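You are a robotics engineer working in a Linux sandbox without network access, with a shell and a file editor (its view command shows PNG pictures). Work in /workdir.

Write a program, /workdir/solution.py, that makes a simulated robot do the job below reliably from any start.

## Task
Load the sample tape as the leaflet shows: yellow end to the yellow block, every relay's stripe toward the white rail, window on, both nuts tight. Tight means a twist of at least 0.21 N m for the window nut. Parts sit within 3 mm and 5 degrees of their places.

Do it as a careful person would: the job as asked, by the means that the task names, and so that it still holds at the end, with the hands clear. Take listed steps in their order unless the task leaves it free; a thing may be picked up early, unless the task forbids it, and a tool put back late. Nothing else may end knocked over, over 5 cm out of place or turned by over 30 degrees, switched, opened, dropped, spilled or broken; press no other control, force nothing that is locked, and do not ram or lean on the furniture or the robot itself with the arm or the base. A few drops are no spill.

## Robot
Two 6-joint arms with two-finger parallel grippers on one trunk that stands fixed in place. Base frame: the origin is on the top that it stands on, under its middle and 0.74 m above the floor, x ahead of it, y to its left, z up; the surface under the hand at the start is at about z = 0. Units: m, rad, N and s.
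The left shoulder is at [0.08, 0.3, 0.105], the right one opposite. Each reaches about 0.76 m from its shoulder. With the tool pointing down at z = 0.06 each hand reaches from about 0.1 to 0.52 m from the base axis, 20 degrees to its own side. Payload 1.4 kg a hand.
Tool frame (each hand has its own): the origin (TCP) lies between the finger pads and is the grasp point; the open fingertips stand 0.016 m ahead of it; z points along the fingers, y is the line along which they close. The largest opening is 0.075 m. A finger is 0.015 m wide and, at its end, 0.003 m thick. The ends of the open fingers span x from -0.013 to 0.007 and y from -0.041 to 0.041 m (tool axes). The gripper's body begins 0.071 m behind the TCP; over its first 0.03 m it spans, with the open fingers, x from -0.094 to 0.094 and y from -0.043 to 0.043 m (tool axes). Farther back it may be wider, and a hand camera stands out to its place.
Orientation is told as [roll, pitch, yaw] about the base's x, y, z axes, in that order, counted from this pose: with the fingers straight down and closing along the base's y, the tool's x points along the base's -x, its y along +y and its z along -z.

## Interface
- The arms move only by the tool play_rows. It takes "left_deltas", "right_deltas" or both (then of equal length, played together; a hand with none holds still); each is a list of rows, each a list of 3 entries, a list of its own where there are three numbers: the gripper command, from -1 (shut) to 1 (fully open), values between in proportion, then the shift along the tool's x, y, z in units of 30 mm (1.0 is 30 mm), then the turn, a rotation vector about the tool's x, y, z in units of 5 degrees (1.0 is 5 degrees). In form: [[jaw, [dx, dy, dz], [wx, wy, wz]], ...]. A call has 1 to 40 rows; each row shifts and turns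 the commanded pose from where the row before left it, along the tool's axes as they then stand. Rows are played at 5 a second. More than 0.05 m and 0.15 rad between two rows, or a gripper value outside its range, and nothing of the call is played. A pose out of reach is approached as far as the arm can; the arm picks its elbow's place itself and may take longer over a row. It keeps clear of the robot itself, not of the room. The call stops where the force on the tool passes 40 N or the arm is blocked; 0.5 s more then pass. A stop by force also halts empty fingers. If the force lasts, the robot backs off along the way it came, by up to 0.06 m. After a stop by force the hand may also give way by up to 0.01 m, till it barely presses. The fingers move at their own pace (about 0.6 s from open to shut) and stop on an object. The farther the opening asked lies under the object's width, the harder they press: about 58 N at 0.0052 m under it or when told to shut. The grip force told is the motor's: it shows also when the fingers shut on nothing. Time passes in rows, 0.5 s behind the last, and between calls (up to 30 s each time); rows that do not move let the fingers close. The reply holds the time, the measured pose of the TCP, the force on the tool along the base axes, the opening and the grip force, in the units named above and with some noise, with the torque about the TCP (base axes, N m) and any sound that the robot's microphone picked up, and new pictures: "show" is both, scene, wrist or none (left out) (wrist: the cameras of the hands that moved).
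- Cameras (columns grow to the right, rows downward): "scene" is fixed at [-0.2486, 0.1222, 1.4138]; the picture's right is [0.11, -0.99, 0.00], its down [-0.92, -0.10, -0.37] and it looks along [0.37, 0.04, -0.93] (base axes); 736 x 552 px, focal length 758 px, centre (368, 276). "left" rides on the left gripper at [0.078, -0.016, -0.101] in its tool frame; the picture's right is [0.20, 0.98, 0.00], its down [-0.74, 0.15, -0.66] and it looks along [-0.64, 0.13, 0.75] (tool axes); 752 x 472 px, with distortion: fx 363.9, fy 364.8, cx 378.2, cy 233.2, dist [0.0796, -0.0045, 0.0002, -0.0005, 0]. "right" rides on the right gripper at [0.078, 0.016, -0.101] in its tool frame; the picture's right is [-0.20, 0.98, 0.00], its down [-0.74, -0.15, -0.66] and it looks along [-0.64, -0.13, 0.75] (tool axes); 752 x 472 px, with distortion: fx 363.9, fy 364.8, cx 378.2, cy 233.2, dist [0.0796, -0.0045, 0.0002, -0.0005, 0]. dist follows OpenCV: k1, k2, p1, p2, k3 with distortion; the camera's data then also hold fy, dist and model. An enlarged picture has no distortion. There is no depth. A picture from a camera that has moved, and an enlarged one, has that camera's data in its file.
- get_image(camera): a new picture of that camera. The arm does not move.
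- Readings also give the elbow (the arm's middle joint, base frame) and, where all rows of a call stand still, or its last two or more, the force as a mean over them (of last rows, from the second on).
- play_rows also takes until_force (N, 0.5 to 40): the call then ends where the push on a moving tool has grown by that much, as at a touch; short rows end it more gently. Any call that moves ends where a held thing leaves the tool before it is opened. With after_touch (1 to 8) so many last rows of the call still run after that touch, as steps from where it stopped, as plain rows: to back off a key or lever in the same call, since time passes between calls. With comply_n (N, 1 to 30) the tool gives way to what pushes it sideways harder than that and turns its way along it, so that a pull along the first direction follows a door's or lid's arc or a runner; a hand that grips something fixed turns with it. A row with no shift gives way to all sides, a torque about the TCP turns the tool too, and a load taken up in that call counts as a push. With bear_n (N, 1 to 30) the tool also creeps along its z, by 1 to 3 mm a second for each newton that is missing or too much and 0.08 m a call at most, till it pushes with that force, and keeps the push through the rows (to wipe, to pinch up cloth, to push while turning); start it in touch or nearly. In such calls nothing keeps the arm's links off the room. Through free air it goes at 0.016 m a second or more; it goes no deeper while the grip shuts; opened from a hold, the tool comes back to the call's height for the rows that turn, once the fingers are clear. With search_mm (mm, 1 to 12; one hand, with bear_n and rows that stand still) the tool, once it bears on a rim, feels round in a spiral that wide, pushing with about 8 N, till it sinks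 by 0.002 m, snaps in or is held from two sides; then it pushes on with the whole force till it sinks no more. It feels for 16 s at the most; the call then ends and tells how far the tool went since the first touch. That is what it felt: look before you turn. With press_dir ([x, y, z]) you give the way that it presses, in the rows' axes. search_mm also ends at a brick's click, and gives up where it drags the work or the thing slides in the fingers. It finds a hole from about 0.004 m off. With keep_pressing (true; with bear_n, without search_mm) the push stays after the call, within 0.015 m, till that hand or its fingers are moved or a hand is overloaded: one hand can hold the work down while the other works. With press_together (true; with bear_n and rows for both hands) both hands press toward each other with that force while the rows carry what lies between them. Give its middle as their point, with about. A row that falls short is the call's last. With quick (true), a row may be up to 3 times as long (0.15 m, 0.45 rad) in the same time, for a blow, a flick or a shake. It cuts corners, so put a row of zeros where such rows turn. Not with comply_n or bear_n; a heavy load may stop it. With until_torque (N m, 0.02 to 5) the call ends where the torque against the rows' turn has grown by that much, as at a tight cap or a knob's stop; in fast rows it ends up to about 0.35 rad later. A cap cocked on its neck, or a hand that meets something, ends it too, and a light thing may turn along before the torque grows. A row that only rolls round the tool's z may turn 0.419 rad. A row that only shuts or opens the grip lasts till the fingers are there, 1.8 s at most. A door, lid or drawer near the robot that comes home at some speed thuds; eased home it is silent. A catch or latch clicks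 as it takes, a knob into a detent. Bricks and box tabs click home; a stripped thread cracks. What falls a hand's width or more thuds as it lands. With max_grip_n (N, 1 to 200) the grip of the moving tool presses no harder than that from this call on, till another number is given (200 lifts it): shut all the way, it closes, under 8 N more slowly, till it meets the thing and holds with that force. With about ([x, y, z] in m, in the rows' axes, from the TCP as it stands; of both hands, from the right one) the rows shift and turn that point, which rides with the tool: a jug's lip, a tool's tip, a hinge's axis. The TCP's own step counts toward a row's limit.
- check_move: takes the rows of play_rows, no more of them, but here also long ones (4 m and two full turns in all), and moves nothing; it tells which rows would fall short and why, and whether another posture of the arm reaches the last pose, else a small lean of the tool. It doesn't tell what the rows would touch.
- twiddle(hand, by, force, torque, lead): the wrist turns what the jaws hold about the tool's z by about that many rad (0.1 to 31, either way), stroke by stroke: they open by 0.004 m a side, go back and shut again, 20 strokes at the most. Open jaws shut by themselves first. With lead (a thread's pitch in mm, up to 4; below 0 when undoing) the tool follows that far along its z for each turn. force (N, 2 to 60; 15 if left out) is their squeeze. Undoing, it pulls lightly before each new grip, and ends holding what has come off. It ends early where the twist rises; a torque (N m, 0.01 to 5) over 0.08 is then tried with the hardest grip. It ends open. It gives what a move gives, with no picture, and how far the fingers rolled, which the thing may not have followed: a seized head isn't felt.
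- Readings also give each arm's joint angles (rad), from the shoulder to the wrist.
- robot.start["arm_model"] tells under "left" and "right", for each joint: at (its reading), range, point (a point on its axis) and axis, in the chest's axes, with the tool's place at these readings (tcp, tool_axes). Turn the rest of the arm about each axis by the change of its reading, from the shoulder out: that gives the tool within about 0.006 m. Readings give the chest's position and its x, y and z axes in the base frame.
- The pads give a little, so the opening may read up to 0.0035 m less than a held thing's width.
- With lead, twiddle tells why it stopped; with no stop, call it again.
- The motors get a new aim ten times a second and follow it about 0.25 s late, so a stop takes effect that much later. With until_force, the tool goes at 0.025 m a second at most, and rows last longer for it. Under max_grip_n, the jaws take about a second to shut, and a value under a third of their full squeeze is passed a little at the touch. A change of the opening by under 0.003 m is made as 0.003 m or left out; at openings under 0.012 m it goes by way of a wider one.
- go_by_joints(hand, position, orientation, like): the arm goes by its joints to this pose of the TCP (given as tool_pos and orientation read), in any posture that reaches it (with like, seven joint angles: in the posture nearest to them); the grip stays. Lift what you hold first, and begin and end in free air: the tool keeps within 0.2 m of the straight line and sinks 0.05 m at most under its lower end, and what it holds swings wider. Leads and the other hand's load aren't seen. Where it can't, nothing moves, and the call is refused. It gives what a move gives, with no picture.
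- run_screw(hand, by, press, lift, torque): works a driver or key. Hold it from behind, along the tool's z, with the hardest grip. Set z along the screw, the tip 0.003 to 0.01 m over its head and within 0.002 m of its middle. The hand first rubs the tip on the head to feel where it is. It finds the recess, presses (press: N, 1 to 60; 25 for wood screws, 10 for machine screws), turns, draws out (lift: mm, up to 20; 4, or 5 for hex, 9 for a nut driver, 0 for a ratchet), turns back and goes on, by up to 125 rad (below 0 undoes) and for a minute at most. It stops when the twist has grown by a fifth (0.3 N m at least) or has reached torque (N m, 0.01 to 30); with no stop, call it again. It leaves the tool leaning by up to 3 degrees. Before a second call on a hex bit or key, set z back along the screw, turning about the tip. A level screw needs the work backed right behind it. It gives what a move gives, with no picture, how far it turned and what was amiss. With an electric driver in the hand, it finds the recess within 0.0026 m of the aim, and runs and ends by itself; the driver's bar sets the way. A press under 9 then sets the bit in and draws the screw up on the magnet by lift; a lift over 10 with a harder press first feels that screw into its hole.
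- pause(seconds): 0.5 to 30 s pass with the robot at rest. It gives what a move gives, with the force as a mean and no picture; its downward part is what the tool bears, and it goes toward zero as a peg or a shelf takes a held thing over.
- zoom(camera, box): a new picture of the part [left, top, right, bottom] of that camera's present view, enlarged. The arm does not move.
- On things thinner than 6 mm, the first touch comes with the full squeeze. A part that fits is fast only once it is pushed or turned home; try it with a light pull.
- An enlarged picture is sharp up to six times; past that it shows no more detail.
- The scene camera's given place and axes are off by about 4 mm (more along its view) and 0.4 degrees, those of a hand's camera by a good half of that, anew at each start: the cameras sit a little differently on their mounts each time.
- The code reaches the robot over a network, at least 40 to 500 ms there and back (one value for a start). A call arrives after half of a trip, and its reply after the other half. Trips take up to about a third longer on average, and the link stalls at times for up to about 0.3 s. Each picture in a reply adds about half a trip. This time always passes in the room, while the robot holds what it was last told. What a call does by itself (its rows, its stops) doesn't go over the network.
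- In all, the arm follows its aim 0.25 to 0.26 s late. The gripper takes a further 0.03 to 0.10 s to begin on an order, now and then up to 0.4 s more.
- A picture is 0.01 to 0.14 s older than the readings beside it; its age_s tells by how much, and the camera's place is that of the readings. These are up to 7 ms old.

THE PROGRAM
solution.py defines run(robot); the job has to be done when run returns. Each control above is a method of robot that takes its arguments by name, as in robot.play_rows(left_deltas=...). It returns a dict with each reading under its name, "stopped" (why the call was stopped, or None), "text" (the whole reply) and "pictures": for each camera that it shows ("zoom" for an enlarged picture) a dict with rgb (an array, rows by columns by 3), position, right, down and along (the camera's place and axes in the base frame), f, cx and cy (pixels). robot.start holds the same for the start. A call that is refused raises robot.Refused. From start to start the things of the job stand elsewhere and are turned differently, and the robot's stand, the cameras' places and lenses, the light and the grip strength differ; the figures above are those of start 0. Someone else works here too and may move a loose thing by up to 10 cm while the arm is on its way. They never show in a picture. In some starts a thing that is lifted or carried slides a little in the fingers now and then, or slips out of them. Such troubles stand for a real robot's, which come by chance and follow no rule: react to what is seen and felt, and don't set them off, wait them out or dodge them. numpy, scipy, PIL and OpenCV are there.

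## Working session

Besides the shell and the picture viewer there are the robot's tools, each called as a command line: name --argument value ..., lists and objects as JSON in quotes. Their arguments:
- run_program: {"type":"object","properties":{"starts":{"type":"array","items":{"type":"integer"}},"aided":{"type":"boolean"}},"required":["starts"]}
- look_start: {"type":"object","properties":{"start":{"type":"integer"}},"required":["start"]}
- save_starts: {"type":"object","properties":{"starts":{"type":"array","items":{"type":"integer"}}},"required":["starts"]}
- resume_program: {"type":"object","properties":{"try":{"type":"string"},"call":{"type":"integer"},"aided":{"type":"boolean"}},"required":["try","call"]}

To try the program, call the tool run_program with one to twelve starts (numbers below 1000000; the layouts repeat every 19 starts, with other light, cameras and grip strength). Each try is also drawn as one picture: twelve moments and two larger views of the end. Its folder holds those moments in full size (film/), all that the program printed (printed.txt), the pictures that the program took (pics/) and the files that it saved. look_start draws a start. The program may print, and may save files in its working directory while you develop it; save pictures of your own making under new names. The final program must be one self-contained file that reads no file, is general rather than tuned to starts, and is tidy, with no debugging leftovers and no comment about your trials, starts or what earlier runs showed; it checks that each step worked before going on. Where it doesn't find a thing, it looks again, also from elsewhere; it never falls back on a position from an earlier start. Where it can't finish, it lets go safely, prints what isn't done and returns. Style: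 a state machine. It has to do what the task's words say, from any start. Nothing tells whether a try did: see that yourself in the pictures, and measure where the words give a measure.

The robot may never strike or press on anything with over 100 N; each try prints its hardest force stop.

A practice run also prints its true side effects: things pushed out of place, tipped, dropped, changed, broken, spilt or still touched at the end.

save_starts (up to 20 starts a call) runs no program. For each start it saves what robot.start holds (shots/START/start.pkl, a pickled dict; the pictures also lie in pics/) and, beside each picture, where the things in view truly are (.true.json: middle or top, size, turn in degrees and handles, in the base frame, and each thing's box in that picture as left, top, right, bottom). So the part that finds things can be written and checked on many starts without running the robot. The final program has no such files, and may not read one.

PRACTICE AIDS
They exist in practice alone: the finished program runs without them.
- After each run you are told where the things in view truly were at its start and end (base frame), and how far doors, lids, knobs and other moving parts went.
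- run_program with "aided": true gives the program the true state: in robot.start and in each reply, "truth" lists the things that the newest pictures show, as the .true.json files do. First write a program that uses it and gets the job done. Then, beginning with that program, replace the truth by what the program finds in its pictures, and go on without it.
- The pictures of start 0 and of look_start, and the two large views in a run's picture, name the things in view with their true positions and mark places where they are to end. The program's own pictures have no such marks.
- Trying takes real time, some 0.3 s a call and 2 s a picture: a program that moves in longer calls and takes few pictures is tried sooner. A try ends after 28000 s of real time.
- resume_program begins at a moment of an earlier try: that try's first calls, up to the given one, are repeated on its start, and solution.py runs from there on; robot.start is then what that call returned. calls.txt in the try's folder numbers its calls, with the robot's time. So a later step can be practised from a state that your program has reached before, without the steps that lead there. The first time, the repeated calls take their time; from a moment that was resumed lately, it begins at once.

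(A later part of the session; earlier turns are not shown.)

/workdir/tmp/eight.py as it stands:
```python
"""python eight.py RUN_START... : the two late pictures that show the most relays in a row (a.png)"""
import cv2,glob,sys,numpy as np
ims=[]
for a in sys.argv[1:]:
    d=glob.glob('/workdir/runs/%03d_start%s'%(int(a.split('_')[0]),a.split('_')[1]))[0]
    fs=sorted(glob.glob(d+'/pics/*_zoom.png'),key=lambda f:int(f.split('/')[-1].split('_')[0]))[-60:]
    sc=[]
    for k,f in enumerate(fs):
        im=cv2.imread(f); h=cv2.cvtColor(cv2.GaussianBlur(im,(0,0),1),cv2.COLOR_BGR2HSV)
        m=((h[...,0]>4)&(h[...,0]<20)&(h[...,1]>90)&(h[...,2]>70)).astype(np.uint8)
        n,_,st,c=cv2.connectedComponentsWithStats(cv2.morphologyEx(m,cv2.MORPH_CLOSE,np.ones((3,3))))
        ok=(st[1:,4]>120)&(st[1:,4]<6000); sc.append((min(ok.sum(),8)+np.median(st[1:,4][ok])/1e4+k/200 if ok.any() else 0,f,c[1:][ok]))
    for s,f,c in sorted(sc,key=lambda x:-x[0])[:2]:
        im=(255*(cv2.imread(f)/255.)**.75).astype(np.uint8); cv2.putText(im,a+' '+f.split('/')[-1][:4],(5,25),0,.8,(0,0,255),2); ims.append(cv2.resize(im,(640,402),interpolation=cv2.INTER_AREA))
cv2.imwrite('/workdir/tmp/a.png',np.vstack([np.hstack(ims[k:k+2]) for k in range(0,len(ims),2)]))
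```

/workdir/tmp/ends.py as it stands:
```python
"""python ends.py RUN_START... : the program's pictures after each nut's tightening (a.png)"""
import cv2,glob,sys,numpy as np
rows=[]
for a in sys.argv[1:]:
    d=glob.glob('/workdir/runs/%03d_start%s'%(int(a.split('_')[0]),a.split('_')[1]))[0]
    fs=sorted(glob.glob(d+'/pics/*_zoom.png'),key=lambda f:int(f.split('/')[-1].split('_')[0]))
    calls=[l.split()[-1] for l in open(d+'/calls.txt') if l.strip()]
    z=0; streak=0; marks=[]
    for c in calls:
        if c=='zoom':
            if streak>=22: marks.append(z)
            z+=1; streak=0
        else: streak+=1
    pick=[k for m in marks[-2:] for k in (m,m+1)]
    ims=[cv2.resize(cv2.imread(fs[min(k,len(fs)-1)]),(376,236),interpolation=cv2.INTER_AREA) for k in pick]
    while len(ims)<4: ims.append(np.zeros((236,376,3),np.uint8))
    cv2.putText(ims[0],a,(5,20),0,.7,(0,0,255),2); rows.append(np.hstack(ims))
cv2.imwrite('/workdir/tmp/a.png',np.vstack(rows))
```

run_program --starts '[141,142,143,144,145,146]' --aided false

```text
start 141: the program ran to its end; ended at 1137 s after 776 calls; force stops 0; side effects: none; picture: runs/040_start141/film.png
truly, at the start (base frame, m): tape jig middle [0.259, 0.224, 0.029], turned -94.0 degrees; carrier strip middle [0.19, 0.57, 0.019], turned -19.0 degrees; relay middle [0.26, 0.048, 0.017], turned 131.0 degrees; relay middle [0.288, -0.274, 0.009], turned -113.0 degrees; relay middle [0.077, -0.166, 0.009], turned 58.0 degrees; relay middle [0.285, -0.179, 0.017], turned -6.0 degrees; relay middle [0.454, 0.24, 0.009], turned 43.0 degrees; relay middle [0.355, -0.047, 0.017], turned -96.0 degrees; relay middle [0.355, -0.113, 0.017], turned -168.0 degrees; relay middle [0.472, 0.053, 0.017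], turned 67.0 degrees; jig window middle [0.394, 0.562, 0.021], turned -102.0 degrees; window nut middle [0.517, -0.137, 0.009], turned -30.0 degrees; window nut middle [0.174, -0.043, 0.009], turned -118.0 degrees; leaflet middle [0.6, 0.23, 0.133], turned -90.0 degrees; relay kit board middle [0.345, -0.08, 0.004], turned -90.0 degrees; window kit board middle [0.315, 0.543, 0.004], turned -90.0 degrees
truly, at the end (base frame, m): tape jig middle [0.259, 0.224, 0.029], turned -94.0 degrees; carrier strip middle [0.259, 0.225, 0.027], turned -94.0 degrees; relay middle [0.266, 0.308, 0.027], turned -94.0 degrees; relay middle [0.253, 0.141, 0.027], turned -95.0 degrees; relay middle [0.254, 0.165, 0.027], turned -94.0 degrees; relay middle [0.257, 0.189, 0.027], turned -93.0 degrees; relay middle [0.264, 0.285, 0.027], turned -94.0 degrees; relay middle [0.259, 0.237, 0.027], turned -94.0 degrees; relay middle [0.258, 0.212, 0.027], turned -95.0 degrees; relay middle [0.261, 0.261, 0.027], turned -94.0 degrees; jig window middle [0.26, 0.225, 0.05], turned -94.0 degrees; window nut middle [0.25, 0.103, 0.051], turned -105.0 degrees; window kit board middle [0.315, 0.543, 0.004], turned -90.0 degrees; leaflet middle [0.6, 0.23, 0.133], turned -90.0 degrees; relay kit board middle [0.345, -0.08, 0.004], turned -90.0 degrees
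The tape is loaded, the window is on and both nuts are tight.

start 142: the program ran to its end; ended at 1286 s after 826 calls; force stops 0; side effects: none; picture: runs/040_start142/film.png
truly, at the start (base frame, m): tape jig middle [0.219, 0.177, 0.029], turned -96.0 degrees; carrier strip middle [0.189, 0.5, 0.019], turned -111.0 degrees; relay middle [0.317, 0.184, 0.009], turned 25.0 degrees; relay middle [0.383, -0.255, 0.017], turned 92.0 degrees; relay middle [0.447, -0.049, 0.008], turned 41.0 degrees; relay middle [0.235, -0.229, 0.017], turned -6.0 degrees; relay middle [0.262, 0.005, 0.017], turned -72.0 degrees; relay middle [0.305, -0.097, 0.017], turned -96.0 degrees; relay middle [0.305, -0.163, 0.017], turned -168.0 degrees; relay middle [0.48, -0.105, 0.009], turned -66.0 degrees; jig window middle [0.343, 0.496, 0.021], turned -91.0 degrees; window nut middle [0.283, -0.217, 0.017], turned -101.0 degrees; window nut middle [0.349, -0.299, 0.009], turned 166.0 degrees; leaflet middle [0.55, 0.18, 0.133], turned -90.0 degrees; relay kit board middle [0.295, -0.13, 0.004], turned -90.0 degrees; window kit board middle [0.303, 0.496, 0.004], turned -91.0 degrees
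truly, at the end (base frame, m): tape jig middle [0.219, 0.177, 0.029], turned -96.0 degrees; carrier strip middle [0.219, 0.177, 0.027], turned -96.0 degrees; relay middle [0.228, 0.26, 0.027], turned -97.0 degrees; relay middle [0.21, 0.093, 0.027], turned -96.0 degrees; relay middle [0.22, 0.189, 0.027], turned -97.0 degrees; relay middle [0.213, 0.117, 0.027], turned -96.0 degrees; relay middle [0.224, 0.237, 0.027], turned -96.0 degrees; relay middle [0.222, 0.213, 0.027], turned -96.0 degrees; relay middle [0.217, 0.165, 0.027], turned -96.0 degrees; relay middle [0.215, 0.141, 0.027], turned -97.0 degrees; jig window middle [0.219, 0.177, 0.05], turned -96.0 degrees; window nut middle [0.232, 0.298, 0.051], turned 174.0 degrees; window nut middle [0.206, 0.055, 0.051], turned -154.0 degrees; window kit board middle [0.303, 0.496, 0.004], turned -91.0 degrees; relay kit board middle [0.295, -0.13, 0.004], turned -90.0 degrees; leaflet middle [0.55, 0.18, 0.133], turned -90.0 degrees
Trying again after this: left arm: stopped in row 27 (left hand): the held thing left the tool; the commanded pose is now the measured one
Trying again after this: left arm: stopped in row 27 (left hand): the held thing left the tool; the commanded pose is now the measured one
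The tape is loaded, the window is on and both nuts are tight.

start 143: the program ran to its end; ended at 1421 s after 788 calls; force stops 0; side effects: none; picture: runs/040_start143/film.png
truly, at the start (base frame, m): tape jig middle [0.262, -0.129, 0.029], turned -91.0 degrees; carrier strip middle [0.155, 0.073, 0.017], turned 171.0 degrees; relay middle [0.397, -0.266, 0.009], turned -97.0 degrees; relay middle [0.327, -0.548, 0.017], turned -135.0 degrees; relay middle [0.432, -0.336, 0.008], turned -109.0 degrees; relay middle [0.225, -0.531, 0.017], turned -4.0 degrees; relay middle [0.402, -0.133, 0.009], turned -89.0 degrees; relay middle [0.291, -0.397, 0.017], turned -94.0 degrees; relay middle [0.293, -0.463, 0.017], turned -166.0 degrees; relay middle [0.168, -0.62, 0.009], turned -78.0 degrees; jig window middle [0.388, 0.26, 0.021], turned -91.0 degrees; window nut middle [0.072, -0.588, 0.009], turned 87.0 degrees; window nut middle [0.142, -0.426, 0.01], turned -147.0 degrees; anti-static t-shirt middle [0.552, 0.323, 0.044], its own corners (two of the hem, then the upper outer ends) [[0.458, 0.314, 0.004], [0.563, 0.342, 0.002], [0.471, 0.193, 0.012], [0.482, 0.382, 0.001]], the middle of its top edge [0.662, 0.29, 0.005], 12% lying open; window kit board middle [0.304, 0.178, 0.004], turned -90.0 degrees; relay kit board middle [0.282, -0.43, 0.004], turned -88.0 degrees
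truly, at the end (base frame, m): tape jig middle [0.262, -0.129, 0.029], turned -91.0 degrees; carrier strip middle [0.262, -0.128, 0.027], turned -91.0 degrees; relay middle [0.262, -0.069, 0.027], turned -91.0 degrees; relay middle [0.261, -0.188, 0.027], turned -91.0 degrees; relay middle [0.261, -0.165, 0.027], turned -90.0 degrees; relay middle [0.264, -0.045, 0.027], turned -91.0 degrees; relay middle [0.262, -0.141, 0.027], turned -91.0 degrees; relay middle [0.26, -0.212, 0.027], turned -91.0 degrees; jig window middle [0.262, -0.13, 0.05], turned -91.0 degrees; window nut middle [0.26, -0.251, 0.051], turned 102.0 degrees; window nut middle [0.263, -0.007, 0.051], turned -16.0 degrees; relay kit board middle [0.282, -0.43, 0.004], turned -88.0 degrees; window kit board middle [0.304, 0.178, 0.004], turned -90.0 degrees; shielding bag middle [0.36, 0.67, 0.065]; anti-static t-shirt middle [0.552, 0.323, 0.044], its own corners (two of the hem, then the upper outer ends) [[0.458, 0.314, 0.004], [0.563, 0.342, 0.002], [0.471, 0.193, 0.012], [0.482, 0.382, 0.001]], the middle of its top edge [0.662, 0.29, 0.005], 12% lying open; leaflet middle [0.55, -0.12, 0.133], turned -90.0 degrees
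truly, parts that move: heat sealer arm turns from 0 (shut) to 22 (open) degrees: -0 at the start, -0 to -0 on the way, -0 at the end
Trying again after this: right arm: stopped in row 4 (right hand): the held thing left the tool; the commanded pose is now the measured one
The tape is loaded, the window is on and both nuts are tight.

start 144: the program ran to its end; ended at 1883 s after 982 calls; force stops 0; side effects: none; picture: runs/040_start144/film.png
truly, at the start (base frame, m): tape jig middle [0.298, 0.231, 0.029], turned -86.0 degrees; carrier strip middle [0.202, 0.545, 0.017], turned 166.0 degrees; relay middle [0.196, 0.347, 0.009], turned -27.0 degrees; relay middle [0.176, -0.145, 0.008], turned -8.0 degrees; relay middle [0.27, -0.032, 0.017], turned 19.0 degrees; relay middle [0.265, -0.172, 0.017], turned -8.0 degrees; relay middle [0.151, 0.135, 0.009], turned -94.0 degrees; relay middle [0.34, -0.042, 0.017], turned -98.0 degrees; relay middle [0.337, -0.108, 0.017], turned -170.0 degrees; relay middle [0.385, -0.254, 0.009], turned -32.0 degrees; jig window middle [0.39, 0.587, 0.021], turned 89.0 degrees; window nut middle [0.533, -0.05, 0.009], turned 96.0 degrees; window nut middle [0.534, -0.104, 0.009], turned 24.0 degrees; leaflet middle [0.598, 0.235, 0.133], turned -90.0 degrees; relay kit board middle [0.328, -0.075, 0.004], turned -92.0 degrees; window kit board middle [0.347, 0.555, 0.004], turned -92.0 degrees
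truly, at the end (base frame, m): tape jig middle [0.298, 0.231, 0.029], turned -86.0 degrees; carrier strip middle [0.298, 0.23, 0.027], turned -86.0 degrees; relay middle [0.293, 0.314, 0.027], turned -86.0 degrees; relay middle [0.301, 0.194, 0.027], turned -87.0 degrees; relay middle [0.296, 0.265, 0.027], turned -86.0 degrees; relay middle [0.302, 0.17, 0.027], turned -86.0 degrees; relay middle [0.294, 0.29, 0.027], turned -86.0 degrees; relay middle [0.297, 0.243, 0.027], turned -86.0 degrees; relay middle [0.298, 0.218, 0.027], turned -86.0 degrees; relay middle [0.303, 0.147, 0.027], turned -87.0 degrees; jig window middle [0.298, 0.23, 0.05], turned 94.0 degrees; window nut middle [0.29, 0.352, 0.051], turned -127.0 degrees; window nut middle [0.306, 0.109, 0.051], turned 74.0 degrees; window kit board middle [0.347, 0.555, 0.004], turned -92.0 degrees; leaflet middle [0.598, 0.235, 0.133], turned -90.0 degrees; relay kit board middle [0.328, -0.075, 0.004], turned -92.0 degrees
Trying again after this: left arm: stopped in row 4 (left hand): the held thing left the tool; the commanded pose is now the measured one
Trying again after this: right arm: stopped in row 2 (right hand): the held thing left the tool; the commanded pose is now the measured one
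The tape is loaded, the window is on and both nuts are tight.

start 145: the program ran to its end; ended at 1441 s after 826 calls; force stops 0; side effects: none; picture: runs/040_start145/film.png
truly, at the start (base frame, m): tape jig middle [0.319, 0.144, 0.029], turned -91.0 degrees; carrier strip middle [0.239, 0.466, 0.019], turned -13.0 degrees; relay middle [0.199, 0.018, 0.009], turned 146.0 degrees; relay middle [0.238, -0.133, 0.017], turned -53.0 degrees; relay middle [0.412, -0.315, 0.017], turned -164.0 degrees; relay middle [0.285, -0.279, 0.017], turned -6.0 degrees; relay middle [0.421, 0.016, 0.009], turned 169.0 degrees; relay middle [0.355, -0.147, 0.017], turned -96.0 degrees; relay middle [0.355, -0.213, 0.017], turned -168.0 degrees; relay middle [0.623, -0.185, 0.009], turned 149.0 degrees; jig window middle [0.434, 0.331, 0.021], turned -85.0 degrees; window nut middle [0.532, -0.169, 0.009], turned -69.0 degrees; window nut middle [0.178, -0.149, 0.009], turned -4.0 degrees; relay kit board middle [0.345, -0.18, 0.004], turned -90.0 degrees; window kit board middle [0.346, 0.448, 0.004], turned -90.0 degrees; leaflet middle [0.598, 0.165, 0.133], turned -87.0 degrees
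truly, at the end (base frame, m): tape jig middle [0.319, 0.144, 0.029], turned -91.0 degrees; carrier strip middle [0.319, 0.144, 0.027], turned -91.0 degrees; relay middle [0.321, 0.204, 0.027], turned -90.0 degrees; relay middle [0.319, 0.181, 0.027], turned -91.0 degrees; relay middle [0.318, 0.06, 0.027], turned -91.0 degrees; relay middle [0.318, 0.108, 0.027], turned -91.0 degrees; relay middle [0.321, 0.228, 0.027], turned -90.0 degrees; relay middle [0.319, 0.156, 0.027], turned -91.0 degrees; relay middle [0.32, 0.132, 0.027], turned -91.0 degrees; relay middle [0.318, 0.084, 0.027], turned -92.0 degrees; jig window middle [0.319, 0.143, 0.05], turned -91.0 degrees; window nut middle [0.316, 0.022, 0.051], turned -57.0 degrees; window nut middle [0.321, 0.266, 0.051], turned -139.0 degrees; window kit board middle [0.346, 0.448, 0.004], turned -90.0 degrees; relay kit board middle [0.345, -0.18, 0.004], turned -90.0 degrees; leaflet middle [0.598, 0.165, 0.133], turned -87.0 degrees
The tape is loaded, the window is on and both nuts are tight.

start 146: the program ran to its end; ended at 1392 s after 824 calls; force stops 0; side effects: none; picture: runs/040_start146/film.png
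truly, at the start (base frame, m): tape jig middle [0.253, 0.227, 0.029], turned -79.0 degrees; carrier strip middle [0.206, 0.492, 0.019], turned 174.0 degrees; relay middle [0.385, 0.114, 0.009], turned -62.0 degrees; relay middle [0.465, 0.04, 0.017], turned -22.0 degrees; relay middle [0.537, -0.189, 0.009], turned -94.0 degrees; relay middle [0.285, -0.179, 0.017], turned -6.0 degrees; relay middle [0.099, 0.072, 0.009], turned 83.0 degrees; relay middle [0.355, -0.047, 0.017], turned -96.0 degrees; relay middle [0.355, -0.113, 0.017], turned -168.0 degrees; relay middle [0.528, -0.065, 0.009], turned -26.0 degrees; jig window middle [0.282, 0.564, 0.021], turned -12.0 degrees; window nut middle [0.382, -0.188, 0.017], turned -54.0 degrees; window nut middle [0.256, -0.07, 0.017], turned 115.0 degrees; leaflet middle [0.604, 0.261, 0.133], turned -91.0 degrees; relay kit board middle [0.345, -0.08, 0.004], turned -90.0 degrees; window kit board middle [0.339, 0.552, 0.004], turned -98.0 degrees
truly, at the end (base frame, m): tape jig middle [0.253, 0.227, 0.029], turned -79.0 degrees; carrier strip middle [0.253, 0.226, 0.027], turned -79.0 degrees; relay middle [0.237, 0.309, 0.027], turned -80.0 degrees; relay middle [0.246, 0.261, 0.027], turned -79.0 degrees; relay middle [0.268, 0.143, 0.027], turned -79.0 degrees; relay middle [0.265, 0.167, 0.027], turned -79.0 degrees; relay middle [0.242, 0.285, 0.027], turned -79.0 degrees; relay middle [0.251, 0.238, 0.027], turned -79.0 degrees; relay middle [0.254, 0.214, 0.027], turned -79.0 degrees; relay middle [0.26, 0.19, 0.027], turned -80.0 degrees; jig window middle [0.253, 0.226, 0.05], turned -79.0 degrees; window nut middle [0.276, 0.107, 0.051], turned -145.0 degrees; window nut middle [0.229, 0.346, 0.051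], turned 140.0 degrees; window kit board middle [0.339, 0.552, 0.004], turned -98.0 degrees; leaflet middle [0.604, 0.261, 0.133], turned -91.0 degrees; relay kit board middle [0.345, -0.08, 0.004], turned -90.0 degrees
Trying again after this: left arm: out of reach
The tape is loaded, the window is on and both nuts are tight.
```

```bash
cd /workdir && cmp solution.py old/final_039.py && cmp solution.py runs/040_start146/solution.py && echo "same file as last run"; python3 tmp/eight.py 40_143 && cp tmp/a.png tmp/b.png; python3 tmp/ends.py 39_140 40_141; for d in runs/039_* runs/040_*; do echo "$d: $(grep -c 'left the tool' $d/printed.txt) slips, $(grep -c 'reach' $d/printed.txt) reach, $(grep -c 'Trying' $d/printed.txt) retries"; done
```

```text
same file as last run
runs/039_start135: 0 slips, 0 reach, 0 retries
runs/039_start136: 0 slips, 0 reach, 0 retries
runs/039_start137: 2 slips, 0 reach, 2 retries
runs/039_start138: 0 slips, 1 reach, 1 retries
runs/039_start139: 0 slips, 0 reach, 0 retries
runs/039_start140: 0 slips, 0 reach, 0 retries
runs/040_start141: 0 slips, 0 reach, 0 retries
runs/040_start142: 2 slips, 0 reach, 2 retries
runs/040_start143: 1 slips, 0 reach, 1 retries
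runs/040_start144: 2 slips, 0 reach, 2 retries
runs/040_start145: 0 slips, 0 reach, 0 retries
runs/040_start146: 0 slips, 1 reach, 1 retries
```

View /workdir/tmp/a.png

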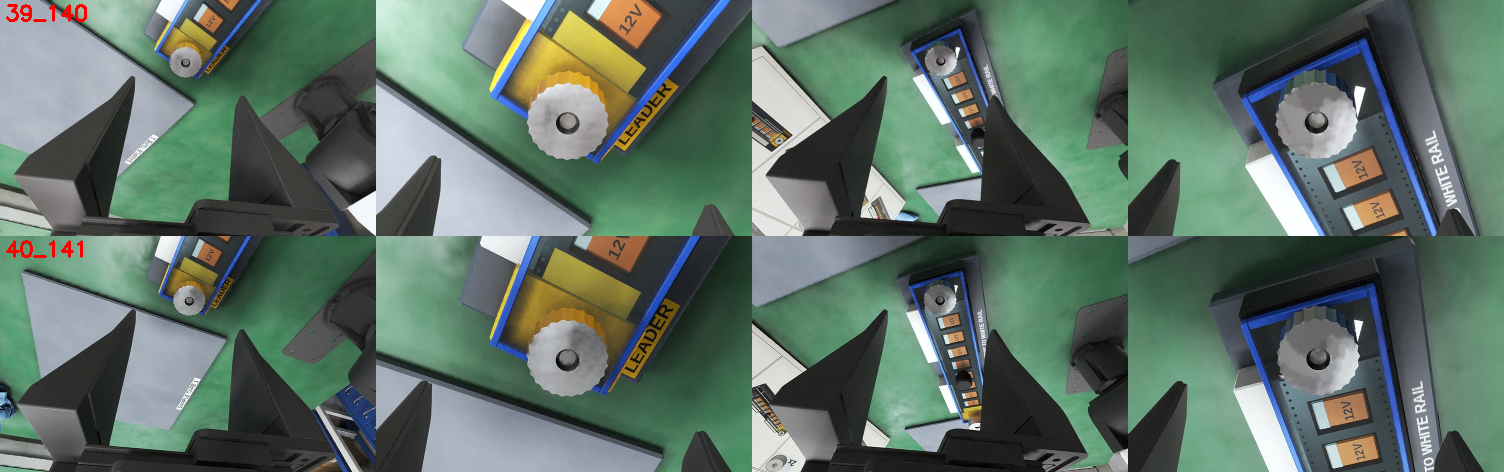

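View /workdir/tmp/b.png

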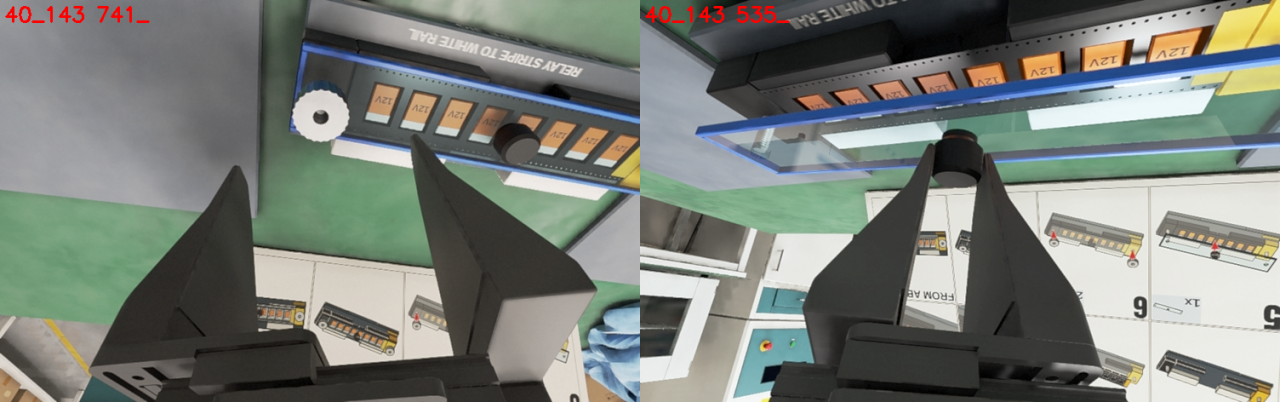

